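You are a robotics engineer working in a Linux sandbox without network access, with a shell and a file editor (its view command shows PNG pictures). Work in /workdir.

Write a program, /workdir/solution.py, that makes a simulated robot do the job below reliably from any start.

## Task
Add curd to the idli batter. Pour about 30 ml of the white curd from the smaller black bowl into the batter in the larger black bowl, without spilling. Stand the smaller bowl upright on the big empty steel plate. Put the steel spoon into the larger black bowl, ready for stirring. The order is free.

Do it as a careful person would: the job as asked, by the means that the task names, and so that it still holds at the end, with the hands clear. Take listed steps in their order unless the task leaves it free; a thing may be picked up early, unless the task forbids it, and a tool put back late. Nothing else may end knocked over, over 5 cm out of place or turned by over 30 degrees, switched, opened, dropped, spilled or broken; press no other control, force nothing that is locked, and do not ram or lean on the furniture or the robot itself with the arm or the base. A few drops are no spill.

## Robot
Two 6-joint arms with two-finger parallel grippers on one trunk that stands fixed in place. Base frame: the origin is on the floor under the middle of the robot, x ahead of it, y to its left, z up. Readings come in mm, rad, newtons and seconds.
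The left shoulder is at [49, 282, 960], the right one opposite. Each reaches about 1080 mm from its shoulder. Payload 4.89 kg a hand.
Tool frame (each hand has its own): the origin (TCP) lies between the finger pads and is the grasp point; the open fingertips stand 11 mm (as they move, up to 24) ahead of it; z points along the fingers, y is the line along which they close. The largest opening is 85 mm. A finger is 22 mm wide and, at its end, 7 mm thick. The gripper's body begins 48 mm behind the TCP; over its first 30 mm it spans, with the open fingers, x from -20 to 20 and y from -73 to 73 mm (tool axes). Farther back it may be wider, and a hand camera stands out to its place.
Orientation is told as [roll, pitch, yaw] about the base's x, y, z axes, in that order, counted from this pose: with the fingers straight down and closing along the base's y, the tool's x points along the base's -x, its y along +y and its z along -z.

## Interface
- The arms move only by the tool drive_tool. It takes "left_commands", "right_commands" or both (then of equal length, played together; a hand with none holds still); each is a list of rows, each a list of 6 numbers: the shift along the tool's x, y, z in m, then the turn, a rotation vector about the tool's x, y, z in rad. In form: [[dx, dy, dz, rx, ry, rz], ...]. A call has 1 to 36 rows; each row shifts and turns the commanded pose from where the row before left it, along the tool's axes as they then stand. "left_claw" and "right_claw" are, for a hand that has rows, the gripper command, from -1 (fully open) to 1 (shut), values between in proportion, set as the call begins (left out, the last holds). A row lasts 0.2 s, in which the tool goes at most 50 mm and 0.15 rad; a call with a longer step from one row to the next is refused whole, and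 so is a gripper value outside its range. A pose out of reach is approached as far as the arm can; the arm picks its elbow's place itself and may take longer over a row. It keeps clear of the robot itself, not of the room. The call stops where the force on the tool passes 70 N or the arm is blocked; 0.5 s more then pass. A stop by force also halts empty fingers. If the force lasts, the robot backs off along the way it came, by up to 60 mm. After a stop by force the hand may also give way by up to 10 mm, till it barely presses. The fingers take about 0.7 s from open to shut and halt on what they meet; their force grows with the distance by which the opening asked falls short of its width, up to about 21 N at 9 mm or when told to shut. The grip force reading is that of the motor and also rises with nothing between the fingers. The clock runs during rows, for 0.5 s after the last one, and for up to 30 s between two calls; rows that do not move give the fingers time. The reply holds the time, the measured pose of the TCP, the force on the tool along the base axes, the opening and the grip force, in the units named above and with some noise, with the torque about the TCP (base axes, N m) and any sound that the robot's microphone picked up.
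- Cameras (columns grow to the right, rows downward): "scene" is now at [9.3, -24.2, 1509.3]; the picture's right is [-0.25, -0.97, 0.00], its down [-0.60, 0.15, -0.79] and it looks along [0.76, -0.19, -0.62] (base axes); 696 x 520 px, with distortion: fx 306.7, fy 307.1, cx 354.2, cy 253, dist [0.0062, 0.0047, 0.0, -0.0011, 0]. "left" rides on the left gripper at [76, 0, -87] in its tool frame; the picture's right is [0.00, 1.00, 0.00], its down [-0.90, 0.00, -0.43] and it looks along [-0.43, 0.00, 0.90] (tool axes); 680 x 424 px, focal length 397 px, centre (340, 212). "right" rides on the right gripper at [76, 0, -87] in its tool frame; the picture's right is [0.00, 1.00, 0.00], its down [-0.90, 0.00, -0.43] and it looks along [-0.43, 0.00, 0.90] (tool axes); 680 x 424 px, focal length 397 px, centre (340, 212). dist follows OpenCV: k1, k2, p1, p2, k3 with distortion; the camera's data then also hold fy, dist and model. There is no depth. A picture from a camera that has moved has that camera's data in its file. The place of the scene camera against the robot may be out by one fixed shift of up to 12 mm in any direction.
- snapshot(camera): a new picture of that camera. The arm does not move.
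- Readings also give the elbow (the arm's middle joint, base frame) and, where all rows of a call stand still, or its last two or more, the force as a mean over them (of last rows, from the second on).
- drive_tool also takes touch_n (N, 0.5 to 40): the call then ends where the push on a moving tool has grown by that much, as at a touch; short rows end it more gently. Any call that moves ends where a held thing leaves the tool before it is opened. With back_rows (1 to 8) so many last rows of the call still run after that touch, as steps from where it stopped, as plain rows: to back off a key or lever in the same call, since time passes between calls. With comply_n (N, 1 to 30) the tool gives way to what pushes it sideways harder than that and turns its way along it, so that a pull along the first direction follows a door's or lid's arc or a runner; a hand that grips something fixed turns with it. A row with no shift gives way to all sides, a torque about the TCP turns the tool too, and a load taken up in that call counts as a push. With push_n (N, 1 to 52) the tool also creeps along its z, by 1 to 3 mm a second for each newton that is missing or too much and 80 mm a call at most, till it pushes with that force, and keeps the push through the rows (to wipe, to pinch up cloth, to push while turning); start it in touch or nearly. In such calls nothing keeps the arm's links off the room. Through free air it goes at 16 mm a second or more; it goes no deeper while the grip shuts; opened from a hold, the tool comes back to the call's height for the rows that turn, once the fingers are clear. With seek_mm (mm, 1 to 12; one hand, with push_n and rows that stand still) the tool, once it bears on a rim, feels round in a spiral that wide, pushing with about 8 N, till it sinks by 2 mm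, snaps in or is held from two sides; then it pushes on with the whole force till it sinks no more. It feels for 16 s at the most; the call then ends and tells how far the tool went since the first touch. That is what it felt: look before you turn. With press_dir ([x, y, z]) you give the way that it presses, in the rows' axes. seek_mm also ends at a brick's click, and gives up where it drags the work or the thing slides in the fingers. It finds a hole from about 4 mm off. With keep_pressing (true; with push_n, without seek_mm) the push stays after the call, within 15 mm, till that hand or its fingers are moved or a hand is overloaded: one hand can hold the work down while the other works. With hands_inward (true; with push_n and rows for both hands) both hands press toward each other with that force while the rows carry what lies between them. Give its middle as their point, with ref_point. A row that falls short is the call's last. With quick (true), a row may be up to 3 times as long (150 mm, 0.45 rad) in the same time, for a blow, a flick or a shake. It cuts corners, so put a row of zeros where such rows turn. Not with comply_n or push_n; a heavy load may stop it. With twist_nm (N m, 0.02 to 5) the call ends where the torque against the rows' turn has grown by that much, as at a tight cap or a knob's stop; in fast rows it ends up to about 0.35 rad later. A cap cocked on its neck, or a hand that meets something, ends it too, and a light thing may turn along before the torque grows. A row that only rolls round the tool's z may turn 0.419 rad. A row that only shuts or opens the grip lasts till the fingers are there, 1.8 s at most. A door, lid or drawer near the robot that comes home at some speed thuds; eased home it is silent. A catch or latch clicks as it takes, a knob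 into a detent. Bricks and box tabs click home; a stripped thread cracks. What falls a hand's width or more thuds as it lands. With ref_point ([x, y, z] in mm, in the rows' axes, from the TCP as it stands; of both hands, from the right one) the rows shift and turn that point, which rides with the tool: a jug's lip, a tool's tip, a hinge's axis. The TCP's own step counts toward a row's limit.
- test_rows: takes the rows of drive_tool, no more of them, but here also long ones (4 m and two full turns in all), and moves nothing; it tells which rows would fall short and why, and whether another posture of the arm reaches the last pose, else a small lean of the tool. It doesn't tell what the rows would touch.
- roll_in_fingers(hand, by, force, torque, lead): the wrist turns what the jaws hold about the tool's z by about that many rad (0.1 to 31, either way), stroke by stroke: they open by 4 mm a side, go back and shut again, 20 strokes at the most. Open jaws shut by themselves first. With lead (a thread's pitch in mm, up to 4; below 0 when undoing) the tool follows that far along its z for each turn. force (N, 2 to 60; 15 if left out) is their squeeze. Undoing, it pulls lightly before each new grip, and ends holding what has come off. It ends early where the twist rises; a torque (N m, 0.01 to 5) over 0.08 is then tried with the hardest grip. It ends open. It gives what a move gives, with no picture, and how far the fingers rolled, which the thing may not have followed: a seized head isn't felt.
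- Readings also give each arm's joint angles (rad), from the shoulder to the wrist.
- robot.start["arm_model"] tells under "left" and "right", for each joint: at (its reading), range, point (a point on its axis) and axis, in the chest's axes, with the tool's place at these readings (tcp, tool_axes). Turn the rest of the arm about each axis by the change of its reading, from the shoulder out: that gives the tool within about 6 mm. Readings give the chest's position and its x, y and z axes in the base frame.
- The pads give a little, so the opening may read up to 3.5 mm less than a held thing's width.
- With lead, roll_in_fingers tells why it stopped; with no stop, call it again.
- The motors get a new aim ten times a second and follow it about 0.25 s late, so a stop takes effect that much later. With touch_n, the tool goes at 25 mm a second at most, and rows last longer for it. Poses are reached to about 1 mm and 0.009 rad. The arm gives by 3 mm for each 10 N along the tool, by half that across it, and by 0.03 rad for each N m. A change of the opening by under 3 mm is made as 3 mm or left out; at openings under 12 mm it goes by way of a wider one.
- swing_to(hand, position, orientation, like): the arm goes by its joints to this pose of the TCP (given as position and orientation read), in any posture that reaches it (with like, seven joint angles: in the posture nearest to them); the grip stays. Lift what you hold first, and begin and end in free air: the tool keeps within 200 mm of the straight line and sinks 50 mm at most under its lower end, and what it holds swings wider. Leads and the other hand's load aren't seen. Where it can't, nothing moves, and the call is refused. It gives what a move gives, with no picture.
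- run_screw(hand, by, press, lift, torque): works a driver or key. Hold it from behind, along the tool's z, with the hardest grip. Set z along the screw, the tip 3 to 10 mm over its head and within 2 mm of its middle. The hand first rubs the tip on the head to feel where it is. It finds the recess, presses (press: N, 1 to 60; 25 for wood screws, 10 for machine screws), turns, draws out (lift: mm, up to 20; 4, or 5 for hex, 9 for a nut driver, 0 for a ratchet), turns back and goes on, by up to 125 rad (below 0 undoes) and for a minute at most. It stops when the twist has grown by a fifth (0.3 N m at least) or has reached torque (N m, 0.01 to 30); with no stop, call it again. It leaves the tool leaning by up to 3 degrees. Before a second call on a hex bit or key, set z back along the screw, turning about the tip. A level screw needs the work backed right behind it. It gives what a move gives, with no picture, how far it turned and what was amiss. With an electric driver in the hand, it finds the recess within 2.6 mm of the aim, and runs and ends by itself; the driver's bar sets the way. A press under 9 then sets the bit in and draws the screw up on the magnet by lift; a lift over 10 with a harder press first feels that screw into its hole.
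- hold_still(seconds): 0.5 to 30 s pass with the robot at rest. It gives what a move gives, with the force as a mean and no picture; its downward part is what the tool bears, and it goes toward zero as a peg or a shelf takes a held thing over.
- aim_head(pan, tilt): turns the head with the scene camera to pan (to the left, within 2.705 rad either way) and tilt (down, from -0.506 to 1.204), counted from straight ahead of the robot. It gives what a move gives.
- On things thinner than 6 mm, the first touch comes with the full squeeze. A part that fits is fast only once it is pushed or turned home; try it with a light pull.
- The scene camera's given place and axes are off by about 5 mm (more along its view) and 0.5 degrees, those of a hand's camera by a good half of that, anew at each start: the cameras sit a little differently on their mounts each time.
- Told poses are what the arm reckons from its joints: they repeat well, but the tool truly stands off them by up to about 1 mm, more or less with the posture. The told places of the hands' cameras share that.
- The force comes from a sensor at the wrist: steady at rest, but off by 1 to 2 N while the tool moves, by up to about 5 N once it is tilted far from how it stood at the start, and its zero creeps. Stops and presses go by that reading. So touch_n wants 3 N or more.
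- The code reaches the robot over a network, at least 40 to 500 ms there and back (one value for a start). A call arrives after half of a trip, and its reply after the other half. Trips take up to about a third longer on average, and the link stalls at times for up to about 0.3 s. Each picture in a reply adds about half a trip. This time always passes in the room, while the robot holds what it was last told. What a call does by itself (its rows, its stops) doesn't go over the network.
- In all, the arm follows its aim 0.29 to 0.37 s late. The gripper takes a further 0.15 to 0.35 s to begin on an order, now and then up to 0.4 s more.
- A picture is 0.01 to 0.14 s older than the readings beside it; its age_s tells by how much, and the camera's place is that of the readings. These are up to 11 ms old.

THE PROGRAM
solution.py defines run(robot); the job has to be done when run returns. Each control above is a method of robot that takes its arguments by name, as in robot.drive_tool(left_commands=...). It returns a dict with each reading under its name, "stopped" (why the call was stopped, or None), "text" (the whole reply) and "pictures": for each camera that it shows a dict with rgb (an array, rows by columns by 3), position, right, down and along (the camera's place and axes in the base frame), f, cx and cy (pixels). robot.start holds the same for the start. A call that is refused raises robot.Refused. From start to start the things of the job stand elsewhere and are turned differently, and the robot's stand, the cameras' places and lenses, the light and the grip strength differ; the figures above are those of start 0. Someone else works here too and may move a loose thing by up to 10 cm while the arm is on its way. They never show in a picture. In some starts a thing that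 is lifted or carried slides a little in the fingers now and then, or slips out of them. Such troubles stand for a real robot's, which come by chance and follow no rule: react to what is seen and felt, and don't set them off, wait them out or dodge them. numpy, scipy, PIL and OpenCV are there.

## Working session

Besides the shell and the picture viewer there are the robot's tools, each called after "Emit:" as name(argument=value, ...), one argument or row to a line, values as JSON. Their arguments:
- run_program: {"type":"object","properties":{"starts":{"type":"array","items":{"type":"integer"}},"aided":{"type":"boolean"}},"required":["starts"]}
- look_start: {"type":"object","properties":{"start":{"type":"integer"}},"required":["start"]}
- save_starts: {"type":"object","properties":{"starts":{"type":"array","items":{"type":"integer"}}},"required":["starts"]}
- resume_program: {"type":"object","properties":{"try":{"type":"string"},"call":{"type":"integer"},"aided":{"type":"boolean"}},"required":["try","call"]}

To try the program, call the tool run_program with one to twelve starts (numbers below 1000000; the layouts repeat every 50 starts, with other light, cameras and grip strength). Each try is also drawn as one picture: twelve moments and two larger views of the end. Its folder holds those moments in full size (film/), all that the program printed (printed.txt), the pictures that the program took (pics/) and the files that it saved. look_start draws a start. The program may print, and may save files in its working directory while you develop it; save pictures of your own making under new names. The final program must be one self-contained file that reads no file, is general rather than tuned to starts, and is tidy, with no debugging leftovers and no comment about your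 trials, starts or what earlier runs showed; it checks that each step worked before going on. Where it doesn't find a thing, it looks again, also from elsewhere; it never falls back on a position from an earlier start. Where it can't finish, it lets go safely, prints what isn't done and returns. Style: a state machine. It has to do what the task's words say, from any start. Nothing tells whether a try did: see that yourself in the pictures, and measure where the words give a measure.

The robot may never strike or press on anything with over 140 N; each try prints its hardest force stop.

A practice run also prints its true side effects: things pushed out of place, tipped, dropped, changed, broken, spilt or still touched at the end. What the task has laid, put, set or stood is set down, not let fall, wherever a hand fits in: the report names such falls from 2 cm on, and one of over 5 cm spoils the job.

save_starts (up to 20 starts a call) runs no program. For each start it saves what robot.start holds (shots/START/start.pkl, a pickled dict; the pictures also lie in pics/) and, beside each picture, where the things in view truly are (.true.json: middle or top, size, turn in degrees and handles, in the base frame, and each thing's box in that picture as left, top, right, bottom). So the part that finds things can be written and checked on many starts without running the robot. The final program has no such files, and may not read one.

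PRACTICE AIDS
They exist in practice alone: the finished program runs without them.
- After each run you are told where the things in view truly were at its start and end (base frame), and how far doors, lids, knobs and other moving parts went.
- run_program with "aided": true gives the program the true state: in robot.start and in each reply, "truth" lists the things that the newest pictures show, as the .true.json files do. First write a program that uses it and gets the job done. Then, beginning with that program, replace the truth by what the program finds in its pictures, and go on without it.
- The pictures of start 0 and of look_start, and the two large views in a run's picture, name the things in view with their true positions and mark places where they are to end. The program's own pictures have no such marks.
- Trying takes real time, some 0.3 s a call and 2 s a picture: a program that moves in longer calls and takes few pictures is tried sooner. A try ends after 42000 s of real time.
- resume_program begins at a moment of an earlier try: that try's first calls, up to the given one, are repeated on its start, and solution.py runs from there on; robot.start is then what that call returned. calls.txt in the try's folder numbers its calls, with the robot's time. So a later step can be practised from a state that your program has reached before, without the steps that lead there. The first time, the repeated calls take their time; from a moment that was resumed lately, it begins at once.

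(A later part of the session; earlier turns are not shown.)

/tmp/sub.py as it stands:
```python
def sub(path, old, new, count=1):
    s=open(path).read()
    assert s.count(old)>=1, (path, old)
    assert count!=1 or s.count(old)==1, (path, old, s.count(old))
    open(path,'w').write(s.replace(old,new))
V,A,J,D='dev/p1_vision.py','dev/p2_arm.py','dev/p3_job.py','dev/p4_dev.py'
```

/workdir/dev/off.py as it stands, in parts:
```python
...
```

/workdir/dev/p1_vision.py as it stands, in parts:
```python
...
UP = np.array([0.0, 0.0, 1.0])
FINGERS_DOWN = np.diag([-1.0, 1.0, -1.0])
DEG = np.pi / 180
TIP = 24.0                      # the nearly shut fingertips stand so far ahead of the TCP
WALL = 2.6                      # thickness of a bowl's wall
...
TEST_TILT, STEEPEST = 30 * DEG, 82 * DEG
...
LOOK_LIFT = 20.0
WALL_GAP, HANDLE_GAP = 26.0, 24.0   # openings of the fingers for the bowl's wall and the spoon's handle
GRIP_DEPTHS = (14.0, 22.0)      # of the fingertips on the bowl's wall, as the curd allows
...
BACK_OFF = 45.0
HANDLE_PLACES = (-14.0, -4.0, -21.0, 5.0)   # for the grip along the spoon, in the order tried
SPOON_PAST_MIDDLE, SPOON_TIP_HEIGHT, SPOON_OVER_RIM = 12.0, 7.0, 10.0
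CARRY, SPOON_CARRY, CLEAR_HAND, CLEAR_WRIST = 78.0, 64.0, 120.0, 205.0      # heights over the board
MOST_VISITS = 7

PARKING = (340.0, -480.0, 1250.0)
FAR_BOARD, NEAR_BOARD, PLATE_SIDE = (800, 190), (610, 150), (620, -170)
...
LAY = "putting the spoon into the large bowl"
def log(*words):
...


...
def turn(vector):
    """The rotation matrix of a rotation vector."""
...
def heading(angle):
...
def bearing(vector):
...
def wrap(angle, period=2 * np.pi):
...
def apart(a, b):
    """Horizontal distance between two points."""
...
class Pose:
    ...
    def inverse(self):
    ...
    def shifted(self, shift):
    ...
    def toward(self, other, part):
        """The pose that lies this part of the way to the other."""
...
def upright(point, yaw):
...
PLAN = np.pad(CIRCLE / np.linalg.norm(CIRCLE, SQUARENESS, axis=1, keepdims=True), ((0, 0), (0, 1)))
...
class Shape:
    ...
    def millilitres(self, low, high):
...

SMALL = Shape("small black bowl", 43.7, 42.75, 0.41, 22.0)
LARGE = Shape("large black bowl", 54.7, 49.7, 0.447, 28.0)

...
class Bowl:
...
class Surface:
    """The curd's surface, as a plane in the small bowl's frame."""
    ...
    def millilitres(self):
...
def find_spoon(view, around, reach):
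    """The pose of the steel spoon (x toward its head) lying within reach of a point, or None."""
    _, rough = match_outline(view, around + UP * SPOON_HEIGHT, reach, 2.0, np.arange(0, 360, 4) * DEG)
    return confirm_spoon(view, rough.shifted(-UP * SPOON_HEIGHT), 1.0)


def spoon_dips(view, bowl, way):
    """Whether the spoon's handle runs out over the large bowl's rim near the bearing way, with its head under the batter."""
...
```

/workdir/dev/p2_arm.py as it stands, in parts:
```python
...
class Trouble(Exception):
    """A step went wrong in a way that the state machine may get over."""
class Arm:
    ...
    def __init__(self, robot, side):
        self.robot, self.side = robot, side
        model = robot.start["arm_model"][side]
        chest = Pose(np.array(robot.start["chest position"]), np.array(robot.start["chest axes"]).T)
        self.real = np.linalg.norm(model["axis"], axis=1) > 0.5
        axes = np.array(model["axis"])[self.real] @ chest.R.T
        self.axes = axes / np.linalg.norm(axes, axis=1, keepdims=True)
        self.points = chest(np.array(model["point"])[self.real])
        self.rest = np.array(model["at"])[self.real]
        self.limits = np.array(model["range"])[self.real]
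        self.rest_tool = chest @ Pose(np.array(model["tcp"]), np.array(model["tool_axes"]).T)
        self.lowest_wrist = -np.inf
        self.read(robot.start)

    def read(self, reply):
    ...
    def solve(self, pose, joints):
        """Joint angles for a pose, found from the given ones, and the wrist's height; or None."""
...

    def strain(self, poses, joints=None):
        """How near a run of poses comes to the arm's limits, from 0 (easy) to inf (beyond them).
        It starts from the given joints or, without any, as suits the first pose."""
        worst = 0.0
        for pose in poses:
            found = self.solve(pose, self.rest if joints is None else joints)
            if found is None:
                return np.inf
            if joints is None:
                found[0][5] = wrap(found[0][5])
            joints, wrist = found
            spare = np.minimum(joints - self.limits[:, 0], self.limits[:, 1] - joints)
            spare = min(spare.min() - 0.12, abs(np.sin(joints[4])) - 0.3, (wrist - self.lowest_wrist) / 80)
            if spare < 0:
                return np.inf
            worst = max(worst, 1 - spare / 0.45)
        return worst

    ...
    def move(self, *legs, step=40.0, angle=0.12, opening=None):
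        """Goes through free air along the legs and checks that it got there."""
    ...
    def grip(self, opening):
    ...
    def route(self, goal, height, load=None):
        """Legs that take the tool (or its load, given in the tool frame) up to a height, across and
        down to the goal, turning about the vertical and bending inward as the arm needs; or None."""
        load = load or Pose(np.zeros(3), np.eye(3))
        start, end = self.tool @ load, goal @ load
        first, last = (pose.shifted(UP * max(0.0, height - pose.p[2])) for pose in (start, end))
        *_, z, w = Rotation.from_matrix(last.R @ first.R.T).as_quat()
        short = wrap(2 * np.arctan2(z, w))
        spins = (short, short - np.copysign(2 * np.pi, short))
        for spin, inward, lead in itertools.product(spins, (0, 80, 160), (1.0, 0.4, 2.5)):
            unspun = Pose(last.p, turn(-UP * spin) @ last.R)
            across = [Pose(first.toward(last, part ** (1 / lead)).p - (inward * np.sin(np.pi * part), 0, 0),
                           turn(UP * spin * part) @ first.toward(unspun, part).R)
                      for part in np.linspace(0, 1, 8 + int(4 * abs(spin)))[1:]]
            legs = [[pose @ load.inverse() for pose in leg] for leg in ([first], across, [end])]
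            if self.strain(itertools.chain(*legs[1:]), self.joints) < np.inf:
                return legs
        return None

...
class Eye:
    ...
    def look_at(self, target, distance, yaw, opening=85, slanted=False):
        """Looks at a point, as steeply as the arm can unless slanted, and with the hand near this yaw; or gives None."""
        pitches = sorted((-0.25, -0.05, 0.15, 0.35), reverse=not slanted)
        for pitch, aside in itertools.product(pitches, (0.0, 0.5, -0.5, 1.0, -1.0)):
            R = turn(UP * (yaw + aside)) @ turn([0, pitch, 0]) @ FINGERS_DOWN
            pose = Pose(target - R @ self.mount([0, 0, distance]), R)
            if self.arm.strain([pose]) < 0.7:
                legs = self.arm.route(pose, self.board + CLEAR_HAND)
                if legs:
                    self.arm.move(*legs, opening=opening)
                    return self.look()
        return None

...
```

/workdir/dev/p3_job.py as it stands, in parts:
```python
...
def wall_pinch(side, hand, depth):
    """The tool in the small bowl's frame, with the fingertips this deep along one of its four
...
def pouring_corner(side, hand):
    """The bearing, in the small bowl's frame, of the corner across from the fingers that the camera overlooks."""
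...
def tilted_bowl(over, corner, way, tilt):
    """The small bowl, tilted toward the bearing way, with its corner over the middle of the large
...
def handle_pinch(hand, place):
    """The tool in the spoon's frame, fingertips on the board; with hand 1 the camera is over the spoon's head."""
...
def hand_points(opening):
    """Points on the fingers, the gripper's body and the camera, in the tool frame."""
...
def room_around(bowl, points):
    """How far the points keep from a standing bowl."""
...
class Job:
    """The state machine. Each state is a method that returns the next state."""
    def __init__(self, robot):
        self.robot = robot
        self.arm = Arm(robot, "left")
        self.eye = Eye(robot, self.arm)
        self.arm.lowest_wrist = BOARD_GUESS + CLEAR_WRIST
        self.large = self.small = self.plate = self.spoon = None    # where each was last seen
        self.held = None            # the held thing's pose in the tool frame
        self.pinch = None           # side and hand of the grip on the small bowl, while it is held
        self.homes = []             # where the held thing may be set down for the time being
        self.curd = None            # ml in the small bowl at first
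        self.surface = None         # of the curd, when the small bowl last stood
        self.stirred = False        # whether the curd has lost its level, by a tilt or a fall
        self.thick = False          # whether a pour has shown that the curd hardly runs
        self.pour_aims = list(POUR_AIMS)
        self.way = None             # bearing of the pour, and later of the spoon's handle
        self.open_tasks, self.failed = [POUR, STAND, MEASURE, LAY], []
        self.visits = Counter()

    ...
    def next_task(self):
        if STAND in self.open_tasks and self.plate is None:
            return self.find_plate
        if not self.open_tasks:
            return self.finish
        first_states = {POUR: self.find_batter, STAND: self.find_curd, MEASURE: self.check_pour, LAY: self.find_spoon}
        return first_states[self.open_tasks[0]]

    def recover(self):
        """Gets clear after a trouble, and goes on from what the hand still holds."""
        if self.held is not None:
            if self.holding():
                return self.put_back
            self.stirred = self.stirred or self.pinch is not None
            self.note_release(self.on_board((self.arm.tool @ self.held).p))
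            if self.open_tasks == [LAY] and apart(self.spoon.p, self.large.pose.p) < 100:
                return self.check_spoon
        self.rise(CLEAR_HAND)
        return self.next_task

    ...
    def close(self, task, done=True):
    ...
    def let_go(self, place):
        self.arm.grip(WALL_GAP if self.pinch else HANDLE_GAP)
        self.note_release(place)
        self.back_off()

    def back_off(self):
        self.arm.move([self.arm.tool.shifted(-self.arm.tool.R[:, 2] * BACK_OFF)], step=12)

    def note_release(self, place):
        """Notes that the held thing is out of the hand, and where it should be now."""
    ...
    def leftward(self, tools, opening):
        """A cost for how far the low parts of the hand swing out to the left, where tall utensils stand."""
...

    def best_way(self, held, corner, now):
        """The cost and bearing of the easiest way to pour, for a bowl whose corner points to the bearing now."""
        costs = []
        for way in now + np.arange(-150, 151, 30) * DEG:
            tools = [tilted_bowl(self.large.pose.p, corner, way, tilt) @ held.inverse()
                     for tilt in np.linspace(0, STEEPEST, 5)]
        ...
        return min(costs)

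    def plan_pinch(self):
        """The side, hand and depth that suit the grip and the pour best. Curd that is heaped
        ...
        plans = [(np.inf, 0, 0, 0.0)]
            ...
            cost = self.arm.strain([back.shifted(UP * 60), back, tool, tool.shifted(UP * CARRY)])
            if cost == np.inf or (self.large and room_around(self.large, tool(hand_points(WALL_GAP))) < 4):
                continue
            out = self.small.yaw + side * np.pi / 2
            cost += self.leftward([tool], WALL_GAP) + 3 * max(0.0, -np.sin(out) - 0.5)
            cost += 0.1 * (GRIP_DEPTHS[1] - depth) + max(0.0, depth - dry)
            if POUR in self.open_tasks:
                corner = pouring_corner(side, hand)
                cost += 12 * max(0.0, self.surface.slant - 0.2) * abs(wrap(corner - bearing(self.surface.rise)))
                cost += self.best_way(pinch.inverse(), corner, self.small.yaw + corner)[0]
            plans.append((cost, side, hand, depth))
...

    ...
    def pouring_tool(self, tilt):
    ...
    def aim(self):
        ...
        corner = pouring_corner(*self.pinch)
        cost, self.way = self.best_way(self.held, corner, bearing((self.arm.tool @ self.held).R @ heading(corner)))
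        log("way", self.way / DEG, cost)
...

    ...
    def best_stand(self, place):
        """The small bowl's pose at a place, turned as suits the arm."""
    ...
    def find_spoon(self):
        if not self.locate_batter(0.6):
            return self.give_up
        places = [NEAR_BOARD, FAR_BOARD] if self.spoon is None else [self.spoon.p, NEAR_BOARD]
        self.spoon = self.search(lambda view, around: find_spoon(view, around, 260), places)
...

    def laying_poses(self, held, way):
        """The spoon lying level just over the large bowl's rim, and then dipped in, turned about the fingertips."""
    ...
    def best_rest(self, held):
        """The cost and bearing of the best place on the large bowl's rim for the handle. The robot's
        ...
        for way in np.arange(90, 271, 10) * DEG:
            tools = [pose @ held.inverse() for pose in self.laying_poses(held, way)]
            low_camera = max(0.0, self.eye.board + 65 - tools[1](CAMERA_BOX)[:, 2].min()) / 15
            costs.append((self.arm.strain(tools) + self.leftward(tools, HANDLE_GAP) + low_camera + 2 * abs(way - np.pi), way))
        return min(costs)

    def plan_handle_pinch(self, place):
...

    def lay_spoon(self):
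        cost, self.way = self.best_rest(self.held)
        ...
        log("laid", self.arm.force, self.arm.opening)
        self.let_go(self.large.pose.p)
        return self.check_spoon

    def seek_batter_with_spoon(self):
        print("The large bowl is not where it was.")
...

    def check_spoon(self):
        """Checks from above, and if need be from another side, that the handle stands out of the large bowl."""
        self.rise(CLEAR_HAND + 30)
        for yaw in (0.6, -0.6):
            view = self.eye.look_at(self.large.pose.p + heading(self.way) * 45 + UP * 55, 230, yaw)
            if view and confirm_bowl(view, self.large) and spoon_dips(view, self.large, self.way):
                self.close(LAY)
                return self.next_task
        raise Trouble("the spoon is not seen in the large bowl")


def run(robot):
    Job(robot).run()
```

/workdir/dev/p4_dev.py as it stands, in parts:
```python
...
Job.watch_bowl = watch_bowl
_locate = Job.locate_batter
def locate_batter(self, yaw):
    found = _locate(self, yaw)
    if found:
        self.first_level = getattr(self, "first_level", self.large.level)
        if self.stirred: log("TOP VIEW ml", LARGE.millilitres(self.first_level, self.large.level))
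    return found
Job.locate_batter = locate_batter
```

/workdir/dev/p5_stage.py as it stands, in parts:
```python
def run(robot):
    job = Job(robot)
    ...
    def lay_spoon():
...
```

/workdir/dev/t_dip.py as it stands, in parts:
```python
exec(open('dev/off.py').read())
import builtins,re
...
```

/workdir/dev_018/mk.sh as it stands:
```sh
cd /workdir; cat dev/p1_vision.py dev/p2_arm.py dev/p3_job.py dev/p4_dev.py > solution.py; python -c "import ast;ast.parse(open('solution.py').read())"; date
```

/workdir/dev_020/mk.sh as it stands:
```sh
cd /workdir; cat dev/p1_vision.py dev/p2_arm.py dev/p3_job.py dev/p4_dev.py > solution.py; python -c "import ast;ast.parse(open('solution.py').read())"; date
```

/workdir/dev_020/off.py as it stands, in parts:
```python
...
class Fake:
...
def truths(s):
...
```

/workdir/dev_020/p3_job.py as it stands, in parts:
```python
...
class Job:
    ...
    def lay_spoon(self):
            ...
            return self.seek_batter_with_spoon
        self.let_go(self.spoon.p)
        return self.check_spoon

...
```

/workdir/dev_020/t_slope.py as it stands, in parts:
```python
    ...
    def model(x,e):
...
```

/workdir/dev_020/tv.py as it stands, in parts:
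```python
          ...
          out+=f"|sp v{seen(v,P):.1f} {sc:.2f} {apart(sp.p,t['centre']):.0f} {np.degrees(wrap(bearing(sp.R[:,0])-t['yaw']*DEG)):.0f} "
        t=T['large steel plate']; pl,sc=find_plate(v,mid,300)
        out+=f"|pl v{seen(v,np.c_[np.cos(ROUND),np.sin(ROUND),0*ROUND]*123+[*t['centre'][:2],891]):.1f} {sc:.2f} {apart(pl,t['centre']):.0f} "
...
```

View /workdir/m.png

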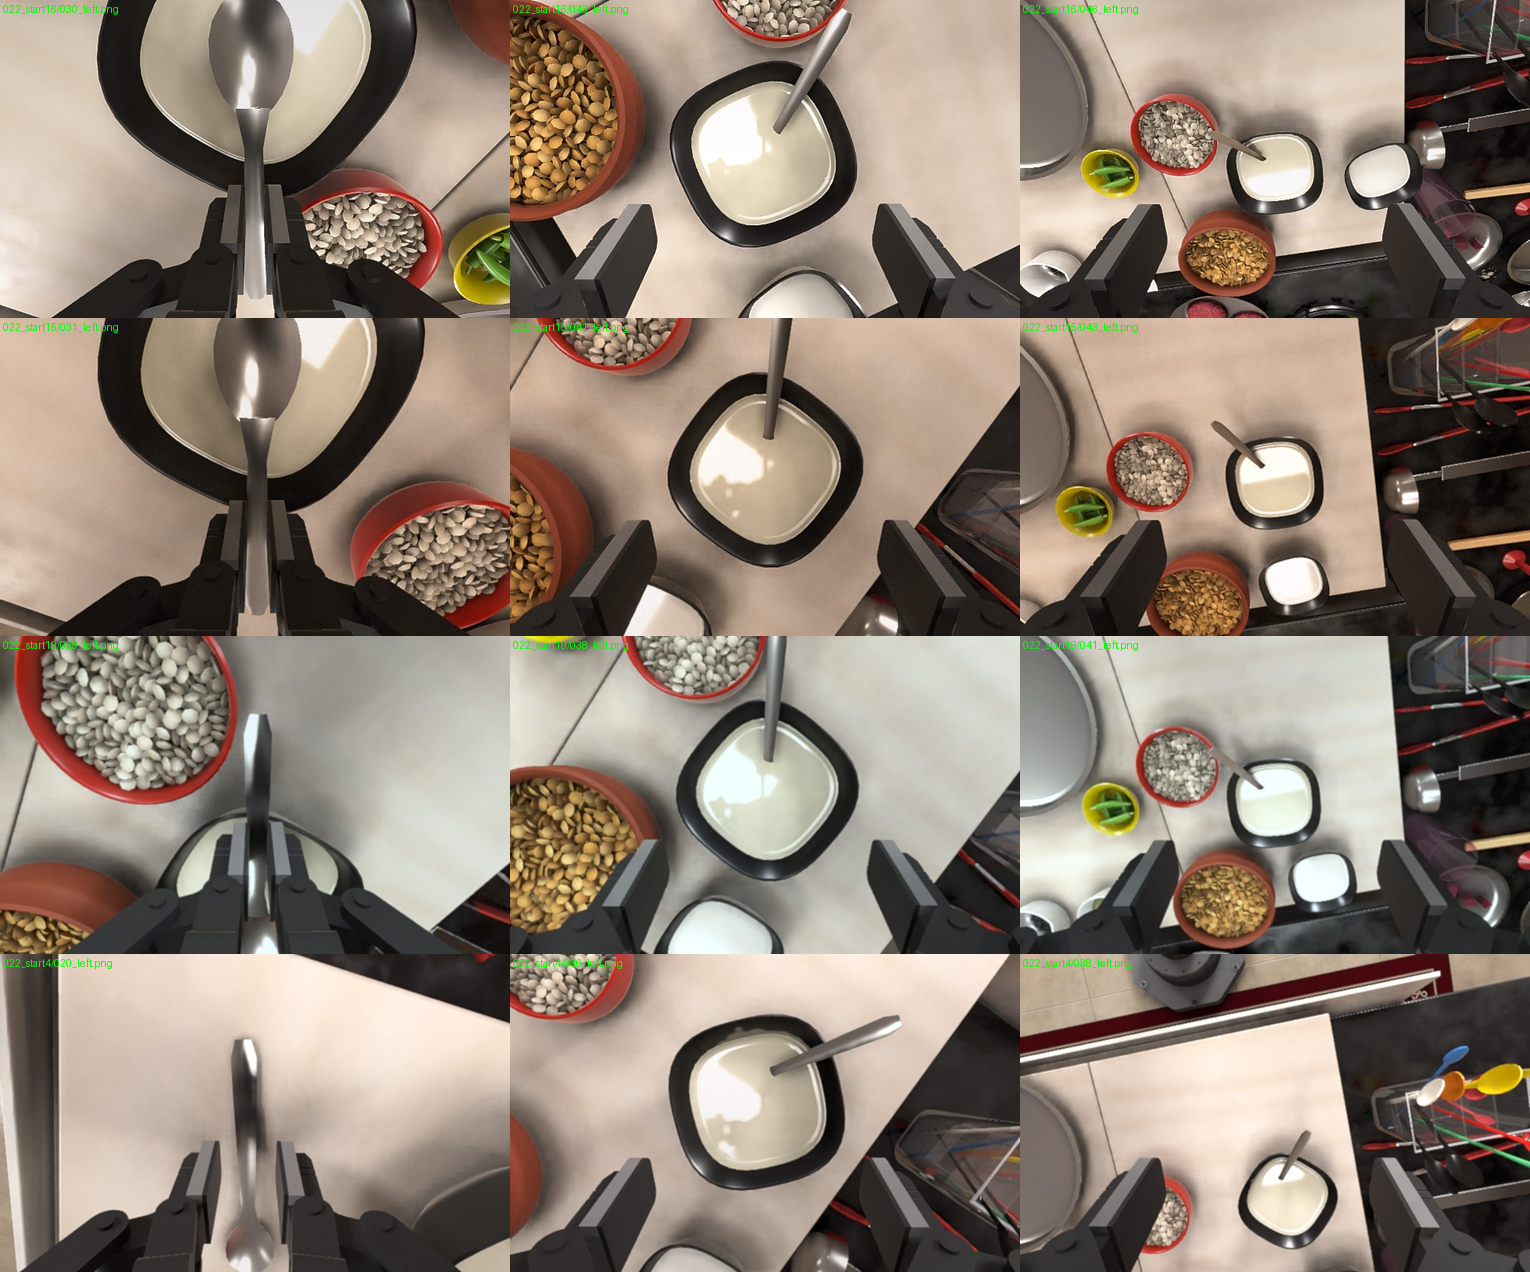

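```bash
cd /workdir; cat > /tmp/e.py <<'EOF'
exec(open('/tmp/sub.py').read())
sub(A,'''        self.limits = np.array(model["range"])[self.real]
''','''        self.limits = np.array(model["range"])[self.real]
        self.limits[2, 0] = max(self.limits[2, 0], LEAST_ELBOW)
''')
sub(V,"MOST_VISITS = 7\n","LEAST_ELBOW = 0.2               # bend that keeps some reach in hand\nMOST_VISITS = 7\n")
sub(J,'''            tools = [pose @ held.inverse() for pose in self.laying_poses(held, way)]
''','''            tools = [pose @ held.inverse() for pose in self.laying_poses(held, way)]
            tools.append(tools[1].shifted(UP * 80))
''')
sub(J,"+ low_camera + 2 * abs(way - np.pi), way))","+ low_camera + abs(way - np.pi), way))")
sub(J,'''            if self.open_tasks == [LAY] and apart(self.spoon.p, self.large.pose.p) < 100:
                return self.check_spoon
''','')
sub(J,"LAY: self.find_spoon}","LAY: self.check_spoon}")
sub(J,'''        self.way = None             # bearing of the pour, and later of the spoon's handle
''','''        self.way = None             # bearing of the pour
        self.handle_way = None      # bearing at which the spoon's handle was last to be laid
''')
sub(J,'''    def back_off(self):
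        self.arm.move([self.arm.tool.shifted(-self.arm.tool.R[:, 2] * BACK_OFF)], step=12)
''','''    def back_off(self, away=None):
        away = -self.arm.tool.R[:, 2] if away is None else away
        self.arm.move([self.arm.tool.shifted(away * BACK_OFF)], step=12)
''')
sub(J,'''        self.arm.grip(WALL_GAP if self.pinch else HANDLE_GAP)
        self.note_release(place)
        self.back_off()
''','''        gap, away = (WALL_GAP, None) if self.pinch else (HANDLE_GAP, UP)
        self.arm.grip(gap)
        self.note_release(place)
        self.back_off(away)
''')
s=open(J).read()
a=s.index('    def lay_spoon(self):'); b=s.index('    def seek_batter_with_spoon')
s=s[:a]+s[a:b].replace('self.way','self.handle_way')+s[b:]
a=s.index('    def check_spoon(self):'); b=s.index('def run(robot)')
s=s[:a]+'''    def check_spoon(self):
        """Checks from above, and if need be from another side, whether the spoon stands in the batter."""
        for yaw in (0.6, -0.6):
            self.large, view = self.locate_bowl(LARGE, self.large, yaw)
            if self.large is None:
                return self.give_up
            if self.handle_way is None:
                break
            if spoon_dips(view, self.large, self.handle_way):
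                self.close(LAY)
                return self.next_task
        return self.find_spoon


'''+s[b:]
s=s.replace('''        if not self.locate_batter(0.6):
            return self.give_up
        places = [NEAR_BOARD, FAR_BOARD] if self.spoon''','''        places = [NEAR_BOARD, FAR_BOARD] if self.spoon''')
s=s.replace("self.let_go(self.large.pose.p)\n        return self.check_spoon","self.let_go(self.spoon.p)\n        return self.check_spoon")
open(J,'w').write(s)
sub(D,'''_locate = Job.locate_batter
def locate_batter(self, yaw):
    found = _locate(self, yaw)
    if found:
        self.first_level = getattr(self, "first_level", self.large.level)
        if self.stirred: log("TOP VIEW ml", LARGE.millilitres(self.first_level, self.large.level))
    return found
Job.locate_batter = locate_batter''','''_locate = Job.locate_bowl
def locate_bowl(self, shape, last, yaw):
    bowl, view = _locate(self, shape, last, yaw)
    if bowl and shape == LARGE:
        self.first_level = getattr(self, "first_level", bowl.level)
        if self.stirred and self.handle_way is None: log("TOP VIEW ml", LARGE.millilitres(self.first_level, bowl.level))
    return bowl, view
Job.locate_bowl = locate_bowl''')
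EOF
python /tmp/e.py; sh dev/mk.sh; cat > dev/t_clear.py <<'EOF'
exec(open('dev/off.py').read())
import builtins; P=builtins.print
job=Job(Fake(0)); job.eye.board=0
job.large=Bowl(LARGE,upright([0,0,0],0.),33)
rim=PLAN*LARGE.rim+UP*LARGE.rim_height
def fingerpts(op):
    half=op/2; tip=TIP-13*(op/85)**2
    return np.array([(x,s*y,z) for x in np.linspace(-11,11,12) for s in (1,-1) for y,z in [(half,tip),(half+3.5,tip),(half+7,tip),(half+10.5,tip-5.5),(half+14,tip-11)]])
for over in (10,13,15):
  SPOON_OVER_RIM=over
  for place in HANDLE_PLACES:
    P(over,place,end=': ')
    for way in np.array([0,10,20,30,45])*DEG:
        held=handle_pinch(1,place).inverse(); o,r=job.laying_poses(held,way); a,b=o@held.inverse(),r@held.inverse()
        def cl(t,op):
            q=t(fingerpts(op)); d=np.linalg.norm(q[:,None]-rim[None],axis=-1).min()-WALL/2
            return d
        P('%.1f/%.1f/h%.0f'%(min(cl(a.toward(b,f),9.5) for f in np.linspace(0,1,8)),cl(b,24),b(fingerpts(9.5))[:,2].min()),end='  ')
    P()
EOF
python dev/t_clear.py; cat > dev/t_mc.py <<'EOF'
exec(open('dev/off.py').read())
import builtins,os; P=builtins.print; log=lambda *w:None
O=[]
for s in range(20):
    T=truths(s); p=np.array(T['large steel plate']['centre'])
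    O.append([(np.array(T[k]['centre'])-p)[:2] for k in ('small black bowl','large black bowl','steel spoon')])
O=np.array(O); P(O[:,0].min(0),O[:,0].max(0))
rng=np.random.default_rng(int(sys.argv[1])); bad=Counter(); N=int(sys.argv[2]); ways=[]
for n in range(N):
    job=Job(Fake(0)); job.eye.board=868; job.arm.lowest_wrist=870+CLEAR_WRIST
    p=np.array([rng.choice([575,625,675]),rng.choice([-140,-190,-240])]); o=O[rng.integers(20)]+rng.uniform(-12,12,(3,2))
    if apart(o[0],o[1])<118: continue
    job.plate=np.array([*p,868.]); job.small=Bowl(SMALL,upright([*(p+o[0]),868],rng.uniform(0,6.3)),27); job.large=Bowl(LARGE,upright([*(p+o[1]),868],rng.uniform(0,6.3)),33)
    job.spoon=upright([*(p+o[2]),868],rng.uniform(0,6.3)); job.surface=Surface(27,np.zeros(2)); bad['n']+=1
    def put(tool):
        j=job.arm.solve(tool,job.arm.rest)[0]; j[5]=wrap(j[5]); job.arm.joints=j; job.arm.tool=tool
    def go(goal,h,load=None,what=''):
        legs=job.arm.route(goal,868+h,load)
        if legs is None: raise Trouble('route '+what)
        for q in itertools.chain(*legs): job.arm.joints=job.arm.solve(q,job.arm.joints)[0]
        job.arm.tool=goal
    def look(target,d,yaw,slanted=False):
        job.arm.move=lambda *legs,**k: [setattr(job.arm,'joints',job.arm.solve(q,job.arm.joints)[0]) or setattr(job.arm,'tool',q) for q in itertools.chain(*legs)]
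        job.eye.look=lambda:1
        if not job.eye.look_at(target,d,yaw,slanted=slanted): raise Trouble('look %.1f'%yaw)
    try:
        look(job.large.pose.p+UP*30,215,-1.2); look(job.large.pose.p+UP*30,240,0.2,True); look(job.small.pose.p+UP*30,215,1.4)
        side,hand,depth=job.plan_pinch(); pinch=wall_pinch(side,hand,depth); tool=job.small.pose@pinch
        go(tool.shifted(-tool.R[:,2]*45),120,what='grip'); go(tool,0); job.pinch=(side,hand); job.held=pinch.inverse(); go(tool.shifted(UP*78),0)
        corner=pouring_corner(side,hand); cost,job.way=job.best_way(job.held,corner,job.small.yaw+corner)
        go(tilted_bowl(job.large.pose.p,corner,job.way,0).shifted(UP*20)@pinch,78,job.held,'aim')
        if job.arm.strain([job.pouring_tool(t) for t in np.linspace(0,STEEPEST,8)],job.arm.joints)==np.inf: raise Trouble('tilt')
        st=job.best_stand(job.plate); go(st.shifted(UP*78)@pinch,78,job.held,'stand'); go(st@pinch,0,None,'down'); t=st@pinch; go(t.shifted(-t.R[:,2]*45),0,None,'back')
        job.held=job.pinch=None; job.small=Bowl(SMALL,st)
        look(st.p+UP*20,330,0.8); look(st.p+UP*30,215,1.4); look(job.large.pose.p+UP*30,215,0.6); look(np.array([*NEAR_BOARD,868.]),400,-0.2)
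        pinch=job.plan_handle_pinch(-14); tool=job.spoon@pinch; go(tool.shifted(UP*100),120,what='spoon'); go(tool,0); job.held=pinch.inverse()
        cost,way=job.best_rest(job.held); ways.append(way/DEG); o_,r=job.laying_poses(job.held,way); go(o_@pinch,64,job.held,'lay')
        if job.arm.strain([r@pinch,(r@pinch).shifted(UP*45)],job.arm.joints)==np.inf: raise Trouble('dip')
        go((r@pinch).shifted(UP*45),0); job.held=None; look(job.large.pose.p+UP*30,215,0.6)
    except Trouble as e:
        bad[str(e)]+=1; P(n,e,job.small.pose.p[:2],round(job.small.yaw/DEG)%90,job.large.pose.p[:2],job.spoon.p[:2],round(bearing(job.spoon.R[:,0])/DEG))
P(bad,Counter(np.round(ways)))
EOF
(time python dev/t_mc.py 1 120) 2>&1 | tail -30
```

```text
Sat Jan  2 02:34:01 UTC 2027
10 -14.0: 3.5/4.0/h47  2.5/2.7/h47  2.0/1.3/h46  1.8/0.6/h46  2.7/1.6/h45  
10 -4.0: 3.5/4.0/h41  2.5/2.7/h41  2.0/1.3/h40  1.8/0.6/h40  2.7/1.6/h39  
10 -21.0: 3.5/3.9/h52  2.5/2.7/h52  1.9/1.2/h51  1.8/0.5/h50  2.6/1.6/h49  
10 5.0: 5.8/6.5/h35  4.6/4.6/h35  4.2/3.3/h35  4.8/3.5/h34  7.1/5.4/h34  
13 -14.0: 5.6/6.0/h49  4.5/4.6/h49  3.8/3.2/h48  3.8/2.4/h47  4.7/3.4/h47  
13 -4.0: 5.6/6.0/h42  4.5/4.6/h42  3.8/3.2/h42  3.8/2.4/h41  4.7/3.4/h40  
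13 -21.0: 5.6/6.0/h53  4.5/4.5/h53  3.8/3.2/h52  3.9/2.4/h52  4.7/3.3/h51  
13 5.0: 7.2/7.8/h37  6.0/5.8/h36  5.5/4.3/h36  6.0/4.1/h35  8.1/6.0/h35  
15 -14.0: 7.0/7.2/h50  5.8/5.8/h50  5.1/4.4/h49  5.1/3.7/h48  6.1/4.6/h48  
15 -4.0: 6.9/7.2/h43  5.8/5.8/h43  5.1/4.4/h42  5.1/3.7/h42  6.1/4.6/h41  
15 -21.0: 6.9/7.3/h54  5.8/5.8/h54  5.1/4.4/h53  5.0/3.7/h53  6.1/4.6/h52  
15 5.0: 8.1/8.7/h37  6.9/6.8/h37  6.4/5.2/h37  6.8/4.8/h36  8.9/6.6/h36  
[160. 349.] [291. 439.]
9 no grip on the small bowl is within reach [916.14 162.3 ] 82 [778.11 151.54] [621.2   93.13] 156
99 look 1.4 [969.06 111.04] 50 [841.43  67.64] [668.59  62.26] -29
Counter({'n': 119, 'no grip on the small bowl is within reach': 1, 'look 1.4': 1}) Counter({np.float64(180.0): 36, np.float64(200.0): 23, np.float64(210.0): 19, np.float64(240.0): 14, np.float64(220.0): 8, np.float64(230.0): 7, np.float64(250.0): 7, np.float64(190.0): 3})

real	1m9.058s
user	1m8.423s
sys	0m0.150s
```

```bash
cd /workdir; cat > /tmp/e.py <<'EOF'
exec(open('/tmp/sub.py').read())
sub(V,"SPOON_OVER_RIM = 12.0, 7.0, 10.0","SPOON_OVER_RIM = 12.0, 7.0, 15.0")
sub(V,"HANDLE_PLACES = (-14.0, -4.0, -21.0, 5.0)   #","HANDLE_PLACES = (-14.0, -5.0, -23.0)    #")
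sub(A,"(0.0, 0.5, -0.5, 1.0, -1.0)","(0.0, 0.5, -0.5, 1.0, -1.0, 1.5, -1.5)")
EOF
python /tmp/e.py; cat > dev/t_why.py <<'EOF'
exec(open('dev/off.py').read())
import builtins,os; P=builtins.print; log=lambda *w:None
job=Job(Fake(0)); job.eye.board=868
for sx,sy,syaw,lx,ly,lyaw in [(916,162,82,778,151,0),(916,162,82,778,151,45),(913,162,91,790,122,-93),(961,209,7,815,213,0),(961,209,45,815,213,0),(966,110,10,840,70,0),(966,110,45,840,70,0)]:
    job.small=Bowl(SMALL,upright([sx,sy,868],syaw*DEG),27); job.large=Bowl(LARGE,upright([lx,ly,868],lyaw*DEG),33); job.surface=Surface(27,np.zeros(2)); P(sx,sy,syaw)
    for side,hand in itertools.product(range(4),(1,-1)):
        pinch=wall_pinch(side,hand,17); tool=job.small.pose@pinch; back=tool.shifted(-tool.R[:,2]*45); c=pouring_corner(side,hand)
        j=job.arm.solve(tool,job.arm.rest)
        P('  out %4.0f hand %2d'%(wrap(job.small.yaw+side*np.pi/2)/DEG,hand),'strain',np.round([job.arm.strain([q]) for q in (back.shifted(UP*60),back,tool,tool.shifted(UP*78))],1),'room %.1f'%room_around(job.large,tool(hand_points(26))),'left %.1f'%job.leftward([tool],26),'pour',np.round(job.best_way(pinch.inverse(),c,job.small.yaw+c),1), j and np.round(j[0],2), j and round(j[1]-868))
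EOF
python dev/t_why.py
```

```text
916 162 82
  out   82 hand  1 strain [inf inf 0.7 inf] room 65.1 left 1.9 pour [2.3 4.8] [-0.02  1.11  0.45  1.5   1.19 -0.17] 281
  out   82 hand -1 strain [inf inf inf inf] room 65.1 left 1.9 pour [3.1 1.2] [-0.02  1.11  0.45  1.51  1.19  2.97] 281
  out  172 hand  1 strain [0.  0.  0.2 0. ] room 4.0 left 0.0 pour [ 2.2 -1.4] [0.14 0.77 1.23 2.38 1.57 1.57] 237
  out  172 hand -1 strain [0.  0.  0.2 0. ] room 4.0 left 1.3 pour [2.8 1.2] [ 0.14  0.77  1.23  2.38  1.57 -1.57] 236
  out  -98 hand  1 strain [inf inf inf inf] room 56.9 left 0.0 pour [ 2.5 -1.4] None None
  out  -98 hand -1 strain [inf inf inf inf] room 54.7 left 0.0 pour [2.9 1.2] None None
  out   -8 hand  1 strain [inf inf inf inf] room 94.4 left 0.8 pour [2.6 4.8] None None
  out   -8 hand -1 strain [inf inf inf inf] room 94.4 left 0.0 pour [3.3 1.2] None None
916 162 82
  out   82 hand  1 strain [inf inf 0.7 inf] room 60.9 left 1.9 pour [2.3 4.8] [-0.02  1.11  0.45  1.5   1.19 -0.17] 281
  out   82 hand -1 strain [inf inf inf inf] room 60.9 left 1.9 pour [3.1 1.2] [-0.02  1.11  0.45  1.51  1.19  2.97] 281
  out  172 hand  1 strain [0.  0.  0.2 0. ] room 3.2 left 0.0 pour [ 2.2 -1.4] [0.14 0.77 1.23 2.38 1.57 1.57] 237
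  out  172 hand -1 strain [0.  0.  0.2 0. ] room 3.2 left 1.3 pour [2.8 1.2] [ 0.14  0.77  1.23  2.38  1.57 -1.57] 236
  out  -98 hand  1 strain [inf inf inf inf] room 50.5 left 0.0 pour [ 2.5 -1.4] None None
  out  -98 hand -1 strain [inf inf inf inf] room 50.5 left 0.0 pour [2.9 1.2] None None
  out   -8 hand  1 strain [inf inf inf inf] room 80.8 left 0.8 pour [2.6 4.8] None None
  out   -8 hand -1 strain [inf inf inf inf] room 80.8 left 0.0 pour [3.3 1.2] None None
913 162 91
  out   91 hand  1 strain [0.7 0.3 0.2 0.6] room 53.7 left 2.0 pour [2.1 4.5] [-0.02  1.01  0.68  1.69  1.18  0.  ] 274
  out   91 hand -1 strain [inf inf inf inf] room 53.7 left 2.0 pour [2.3 0.8] [-0.02  1.01  0.68  1.69  1.18 -3.14] 274
  out -179 hand  1 strain [0.  0.  0.2 0. ] room -3.2 left 0.0 pour [ 2.2 -1.8] [0.17 0.77 1.21 2.37 1.64 1.75] 237
  out -179 hand -1 strain [0.  0.  0.2 0. ] room -3.2 left 0.9 pour [2.  0.8] [ 0.17  0.77  1.21  2.37  1.64 -1.39] 237
  out  -89 hand  1 strain [inf inf inf inf] room 48.8 left 0.0 pour [ 2.5 -1.8] None None
  out  -89 hand -1 strain [inf inf inf inf] room 48.8 left 0.0 pour [2.2 1.3] None None
  out    1 hand  1 strain [inf inf inf inf] room 81.9 left 1.0 pour [2.4 4.5] None None
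  out    1 hand -1 strain [inf inf inf inf] room 81.9 left 0.0 pour [2.5 1.3] None None
961 209 7
  out    7 hand  1 strain [inf inf inf inf] room 102.8 left 1.2 pour [3.3 4.6] None None
  out    7 hand -1 strain [inf inf inf inf] room 102.8 left 0.0 pour [ 3.4 -4.9] None None
  out   97 hand  1 strain [inf 0.9 0.7 inf] room 54.7 left 1.8 pour [ 3.  -1.7] [-0.07  1.13  0.44  1.59  1.18  0.06] 272
  out   97 hand -1 strain [inf inf inf inf] room 66.6 left 1.8 pour [3.2 0.9] [-0.07  1.13  0.44  1.59  1.18 -3.08] 272
  out -173 hand  1 strain [0.  0.  0.2 0. ] room 6.4 left 0.0 pour [ 3.1 -1.7] [0.12 0.86 1.05 2.29 1.66 1.8 ] 237
  out -173 hand -1 strain [0.  0.  0.1 0. ] room 6.4 left 0.7 pour [2.9 0.9] [ 0.12  0.86  1.05  2.29  1.66 -1.34] 238
  out  -83 hand  1 strain [inf inf inf inf] room 72.3 left 0.0 pour [ 3.5 -1.7] None None
  out  -83 hand -1 strain [inf inf inf inf] room 62.5 left 0.0 pour [3.1 1.4] None None
961 209 45
  out   45 hand  1 strain [inf inf inf inf] room 80.8 left 2.1 pour [3.  4.7] None None
  out   45 hand -1 strain [inf inf inf inf] room 86.9 left 1.2 pour [3.4 1. ] None None
  out  135 hand  1 strain [0. 0. 0. 0.] room 17.8 left 1.2 pour [ 2.7 -1.6] [-0.03  0.88  0.98  2.14  1.29  0.8 ] 247
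  out  135 hand -1 strain [0. 0. 0. 0.] room 17.8 left 2.1 pour [3.  1.6] [-0.03  0.88  0.98  2.14  1.29 -2.34] 247
  out -135 hand  1 strain [0.6 0.2 0.2 0.5] room 22.9 left 0.0 pour [ 3.  -1.6] [0.21 1.03 0.69 1.94 1.9  2.53] 253
  out -135 hand -1 strain [0.6 0.2 0.2 0.5] room 22.9 left 0.0 pour [2.7 1.6] [ 0.21  1.03  0.69  1.94  1.9  -0.61] 253
  out  -45 hand  1 strain [inf inf inf inf] room 87.2 left 0.0 pour [inf -1.] None None
  out  -45 hand -1 strain [inf inf inf inf] room 85.6 left 0.0 pour [3.  1.6] None None
966 110 10
  out   10 hand  1 strain [inf inf inf inf] room 86.8 left 1.4 pour [2.2 4.6] None None
  out   10 hand -1 strain [inf inf inf inf] room 86.8 left 0.0 pour [ inf -4.8] None None
  out  100 hand  1 strain [inf inf inf inf] room 54.0 left 1.9 pour [ 1.9 -1.7] [0.04 1.21 0.3  1.6  1.19 0.24] 265
  out  100 hand -1 strain [inf inf inf inf] room 54.0 left 1.9 pour [2.4 1. ] [ 0.04  1.21  0.31  1.6   1.19 -2.91] 265
  out -170 hand  1 strain [0.1 0.  0.1 0.2] room 0.9 left 0.0 pour [ 2.  -1.7] [0.25 0.98 0.82 2.16 1.73 1.97] 239
  out -170 hand -1 strain [0.1 0.  0.1 0.2] room 0.9 left 0.7 pour [2.1 1. ] [ 0.25  0.98  0.82  2.16  1.73 -1.18] 239
  out  -80 hand  1 strain [inf inf inf inf] room 54.8 left 0.0 pour [ 2.3 -1.7] None None
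  out  -80 hand -1 strain [inf inf inf inf] room 54.7 left 0.0 pour [2.4 1. ] None None
966 110 45
  out   45 hand  1 strain [inf inf inf inf] room 73.7 left 2.2 pour [inf 0.5] None None
  out   45 hand -1 strain [inf inf inf inf] room 73.7 left 1.3 pour [2.6 1. ] None None
  out  135 hand  1 strain [0.  0.  0.  0.1] room 37.8 left 1.3 pour [ inf -4.2] [0.1  0.96 0.85 2.11 1.33 0.92] 244
  out  135 hand -1 strain [0.  0.  0.  0.1] room 37.8 left 2.2 pour [2.3 1. ] [ 0.1   0.96  0.85  2.11  1.33 -2.22] 244
  out -135 hand  1 strain [inf inf inf inf] room 4.0 left 0.0 pour [ inf -2.6] [0.32 1.28 0.19 1.65 1.92 2.64] 256
  out -135 hand -1 strain [inf inf inf inf] room 4.0 left 0.0 pour [2.2 1. ] [ 0.32  1.27  0.2   1.65  1.92 -0.5 ] 256
  out  -45 hand  1 strain [inf inf inf inf] room 66.8 left 0.0 pour [inf -1.] None None
  out  -45 hand -1 strain [inf inf inf inf] room 66.8 left 0.0 pour [2.5 1. ] None None
```

```bash
cd /workdir; cat > /tmp/e.py <<'EOF'
exec(open('/tmp/sub.py').read())
sub(V,"WALL_GAP, HANDLE_GAP = 26.0, 24.0","WALL_GAP, HANDLE_GAP = 19.0, 24.0")
sub(V,"LEAST_ELBOW = 0.2 ","LEAST_ELBOW = 0.15")
sub(J,'''            if cost == np.inf or (self.large and room_around(self.large, tool(hand_points(WALL_GAP))) < 4):
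                continue
''','''            room = room_around(self.large, tool(hand_points(WALL_GAP))) if self.large else np.inf
            if cost == np.inf or room < 0:
                continue
''')
sub(J,'''            cost += 0.1 * (GRIP_DEPTHS[1] - depth) + max(0.0, depth - dry)
''','''            cost += 0.1 * (GRIP_DEPTHS[1] - depth) + max(0.0, depth - dry) + max(0.0, 5 - room)
''')
EOF
python /tmp/e.py; (python dev/t_mc.py 2 400 > /tmp/a.txt &  python dev/t_mc.py 3 400 > /tmp/b.txt; wait); cat /tmp/a.txt /tmp/b.txt
```

```text
[160. 349.] [291. 439.]
107 tilt [874.13 205.87] 73 [749.61 174.31] [555.51 162.18] -17
183 route aim [847.39 156.83] 18 [696.88 137.17] [498.92 165.15] -158
189 route aim [907.09 277.84] 37 [743.38 263.81] [580.54 176.82] 50
190 route aim [838.18 134.11] 19 [699.8  143.45] [506.8  183.68] -50
243 tilt [841.09 237.6 ] 58 [712.85 221.42] [535.22  49.28] 135
247 no grip on the small bowl is within reach [959.08 115.18] 86 [837.8   82.75] [654.54  63.91] -51
330 look 1.4 [973.   100.31] 48 [833.01  61.26] [665.89  60.31] -163
348 route aim [871.59 157.67] 34 [720.26 165.01] [564.2  212.12] -45
363 tilt [906.1  228.76] 83 [739.8  231.58] [585.53 245.35] 178
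395 route aim [867.44 117.04] 41 [720.48 107.25] [558.28  42.78] 170
Counter({'n': 385, 'route aim': 5, 'tilt': 3, 'no grip on the small bowl is within reach': 1, 'look 1.4': 1}) Counter({np.float64(200.0): 93, np.float64(180.0): 88, np.float64(240.0): 46, np.float64(210.0): 44, np.float64(230.0): 39, np.float64(250.0): 28, np.float64(220.0): 19, np.float64(190.0): 15, np.float64(260.0): 2, np.float64(100.0): 1})
[160. 349.] [291. 439.]
36 no grip on the small bowl is within reach [951.85  99.08] 12 [822.04 101.47] [646.35 180.69] 69
50 route aim [897.41 137.53] 42 [734.32 149.74] [554.07 184.32] -133
53 route aim [915.72 169.82] 27 [727.35 217.35] [579.39 233.48] -177
202 route aim [910.71 160.06] 28 [725.7 201.5] [573.38 213.13] 19
223 route aim [833.64 171.6 ] 25 [715.59 176.01] [549.7    5.38] -48
328 tilt [873.92 174.45] 88 [773.45 103.59] [612.34  94.62] 130
329 tilt [910.19 127.23] 13 [743.65 165.2 ] [573.61 128.84] 70
Counter({'n': 390, 'route aim': 4, 'tilt': 2, 'no grip on the small bowl is within reach': 1}) Counter({np.float64(180.0): 98, np.float64(200.0): 91, np.float64(210.0): 49, np.float64(240.0): 49, np.float64(230.0): 39, np.float64(250.0): 20, np.float64(220.0): 19, np.float64(190.0): 13, np.float64(100.0): 3, np.float64(260.0): 1, np.float64(110.0): 1})
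```

```bash
cd /workdir; cat > /tmp/e.py <<'EOF'
exec(open('/tmp/sub.py').read())
s=open(J).read()
a=s.index('    def best_way(self'); b=s.index('    def plan_pinch')
s=s[:a]+'''    def best_way(self, lifted, held, corner):
        """The cost and bearing of the easiest way to pour over a corner, from the tool's pose with the bowl lifted."""
        now = bearing((lifted @ held).R @ heading(corner))
        costs = []
        for way in now + np.arange(-150, 151, 30) * DEG:
            tools = [tilted_bowl(self.large.pose.p, corner, way, tilt) @ held.inverse()
                     for tilt in np.linspace(0, STEEPEST, 5)]
            strain = self.arm.strain([lifted.toward(tools[0], part) for part in (0, 0.25, 0.5, 0.75)] + tools)
            costs.append((strain + self.leftward(tools, 0) + 0.2 * abs(way - now), way))
        return min(costs)

'''+s[b:]
open(J,'w').write(s)
sub(J,"self.best_way(pinch.inverse(), corner, self.small.yaw + corner)[0]","self.best_way(tool.shifted(UP * CARRY), pinch.inverse(), corner)[0]")
sub(J,"self.best_way(self.held, corner, bearing((self.arm.tool @ self.held).R @ heading(corner)))","self.best_way(self.arm.tool, self.held, corner)")
sub('dev/t_mc.py',"job.best_way(job.held,corner,job.small.yaw+corner)","job.best_way(job.arm.tool,job.held,corner); costs.append(cost)")
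sub('dev/t_mc.py',"ways=[]","ways=[]; costs=[]")
sub('dev/t_mc.py',"P(bad,Counter(np.round(ways)))","P(bad,np.percentile(costs,[10,50,90,100]))")
EOF
python /tmp/e.py; (python dev/t_mc.py 2 400 > /tmp/a.txt &  python dev/t_mc.py 3 400 > /tmp/b.txt; wait); cat /tmp/a.txt /tmp/b.txt; cat > /tmp/t.py <<'EOF'
exec(open('dev/off.py').read())
import builtins; P=builtins.print
job=Job(Fake(0)); e=job.eye
for pitch in (0.35,0.15,-0.05,-0.25):
    P(pitch,[round(job.arm.strain([Pose(np.array([973,100,898.])-(R:=turn(UP*yaw)@turn([0,pitch,0])@FINGERS_DOWN)@e.mount([0,0,215]),R)]),1) for yaw in (-1,-.6,-.1,.4,.9,1.4,1.9)])
EOF
python /tmp/t.py
```

```text
[160. 349.] [291. 439.]
107 tilt [874.13 205.87] 73 [749.61 174.31] [555.51 162.18] -17
183 route aim [847.39 156.83] 18 [696.88 137.17] [498.92 165.15] -158
190 route aim [838.18 134.11] 19 [699.8  143.45] [506.8  183.68] -50
243 tilt [841.09 237.6 ] 58 [712.85 221.42] [535.22  49.28] 135
247 no grip on the small bowl is within reach [959.08 115.18] 86 [837.8   82.75] [654.54  63.91] -51
330 look 1.4 [973.   100.31] 48 [833.01  61.26] [665.89  60.31] -163
363 tilt [906.1  228.76] 83 [739.8  231.58] [585.53 245.35] 178
Counter({'n': 385, 'tilt': 3, 'route aim': 2, 'no grip on the small bowl is within reach': 1, 'look 1.4': 1}) [0.27 0.94 2.4  3.11]
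[160. 349.] [291. 439.]
36 no grip on the small bowl is within reach [951.85  99.08] 12 [822.04 101.47] [646.35 180.69] 69
50 tilt [897.41 137.53] 42 [734.32 149.74] [554.07 184.32] -133
328 tilt [873.92 174.45] 88 [773.45 103.59] [612.34  94.62] 130
329 tilt [910.19 127.23] 13 [743.65 165.2 ] [573.61 128.84] 70
Counter({'n': 390, 'tilt': 3, 'no grip on the small bowl is within reach': 1}) [0.32 1.01 2.42 3.17]
0.35 [inf, inf, inf, inf, inf, inf, inf]
0.15 [inf, inf, inf, inf, inf, inf, inf]
-0.05 [inf, inf, inf, inf, inf, inf, inf]
-0.25 [inf, np.float64(0.7), np.float64(0.7), inf, inf, inf, inf]
```

```bash
cd /workdir; cat > /tmp/e.py <<'EOF'
exec(open('/tmp/sub.py').read())
sub(A,"def strain(self, poses, joints=None):","def strain(self, poses, joints=None, slack=0.0):")
sub(A,"            if spare < 0:\n","            if spare < -slack:\n")
sub(A,"self.strain(itertools.chain(*legs[1:]), self.joints) < np.inf","self.strain(itertools.chain(*legs[1:]), self.joints, slack=0.07) < np.inf")
sub(A,"pitches = sorted((-0.25, -0.05, 0.15, 0.35), reverse=not slanted)","pitches = (-0.25, -0.45) if slanted else (0.35, 0.15, -0.05, -0.25, -0.45)")
sub('dev/t_mc.py',"np.linspace(0,STEEPEST,8)],job.arm.joints)","np.linspace(0,STEEPEST,16)],job.arm.joints,0.07)")
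EOF
python /tmp/e.py; (python dev/t_mc.py 2 400 > /tmp/a.txt &  python dev/t_mc.py 3 400 > /tmp/b.txt; wait); cat /tmp/a.txt /tmp/b.txt
```

```text
[160. 349.] [291. 439.]
183 route aim [847.39 156.83] 18 [696.88 137.17] [498.92 165.15] -158
190 route aim [838.18 134.11] 19 [699.8  143.45] [506.8  183.68] -50
247 no grip on the small bowl is within reach [959.08 115.18] 86 [837.8   82.75] [654.54  63.91] -51
Counter({'n': 385, 'route aim': 2, 'no grip on the small bowl is within reach': 1}) [0.27 0.94 2.4  3.11]
[160. 349.] [291. 439.]
36 no grip on the small bowl is within reach [951.85  99.08] 12 [822.04 101.47] [646.35 180.69] 69
Counter({'n': 390, 'no grip on the small bowl is within reach': 1}) [0.32 1.01 2.42 3.17]
```

```bash
cd /workdir; sed -e 's/^    try:$/    if n not in (183,190): continue\n    try:/' -e 's/^        go(tilted_bowl/        P(n,cost,side,hand,job.way\/DEG,(job.small.yaw+corner)\/DEG,job.arm.joints, job.arm.solve(tilted_bowl(job.large.pose.p,corner,job.way,0)@pinch,job.arm.joints))\n        go(tilted_bowl/' dev/t_mc.py > /tmp/mc2.py; python /tmp/mc2.py 2 200
```

```text
[160. 349.] [291. 439.]
183 1.518228945827249 0 -1 212.62772278978144 -297.37227721021856 [ 0.25  0.61  1.28  2.22  1.77 -1.05] (array([0.18, 1.08, 0.28, 0.97, 1.58, 1.54]), np.float64(1242.549235525118))
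183 route aim [847.39 156.83] 18 [696.88 137.17] [498.92 165.15] -158
190 1.4923844146948926 3 -1 213.98928862660816 63.98928862660816 [ 0.29  0.62  1.26  2.2   1.79 -0.99] (array([ 0.17,  1.35, -0.28,  0.68,  1.58,  1.55]), np.float64(1242.7297162978257))
190 route aim [838.18 134.11] 19 [699.8  143.45] [506.8  183.68] -50
Counter({'n': 193, 'route aim': 2}) [1.49 1.51 1.52 1.52]
```

```bash
cd /workdir; cat > /tmp/e.py <<'EOF'
exec(open('/tmp/sub.py').read())
sub(J,"self.leftward(tools, 0) + 0.2 * abs(way - now), way))","self.leftward(tools, 0) + 0.2 * (way - now) ** 2, way))")
sub(J,'''        for way in now + np.arange(-150, 151, 30) * DEG:
            tools = [tilted''','''        for way in now + np.arange(-120, 121, 20) * DEG:
            tools = [tilted''')
sub('dev/t_mc.py',"costs.append(cost)","costs.append(cost); lefts.append([job.leftward([job.pouring_tool(t) for t in np.linspace(0,STEEPEST,5)],0),job.leftward([tool],19)])")
sub('dev/t_mc.py',"costs=[]","costs=[]; lefts=[]")
sub('dev/t_mc.py',"np.percentile(costs,[10,50,90,100])","np.percentile(costs,[10,50,90,100]),np.percentile(lefts,[10,50,75,90,100],axis=0).T")
EOF
python /tmp/e.py; (python dev/t_mc.py 2 400 > /tmp/a.txt &  python dev/t_mc.py 4 400 > /tmp/b.txt; wait); cat /tmp/a.txt /tmp/b.txt
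```

```text
[160. 349.] [291. 439.]
247 no grip on the small bowl is within reach [959.08 115.18] 86 [837.8   82.75] [654.54  63.91] -51
Counter({'n': 385, 'no grip on the small bowl is within reach': 1}) [0.22 0.79 2.09 2.98] [[0.   0.13 0.97 1.41 2.19]
 [0.   0.   0.46 1.02 1.96]]
[160. 349.] [291. 439.]
182 no grip on the small bowl is within reach [914.51 166.92] 86 [798.62 131.04] [614.47 119.92] 11
Counter({'n': 386, 'no grip on the small bowl is within reach': 1}) [0.24 0.83 2.04 2.9 ] [[0.   0.18 0.9  1.42 2.11]
 [0.   0.   0.39 0.93 1.95]]
```

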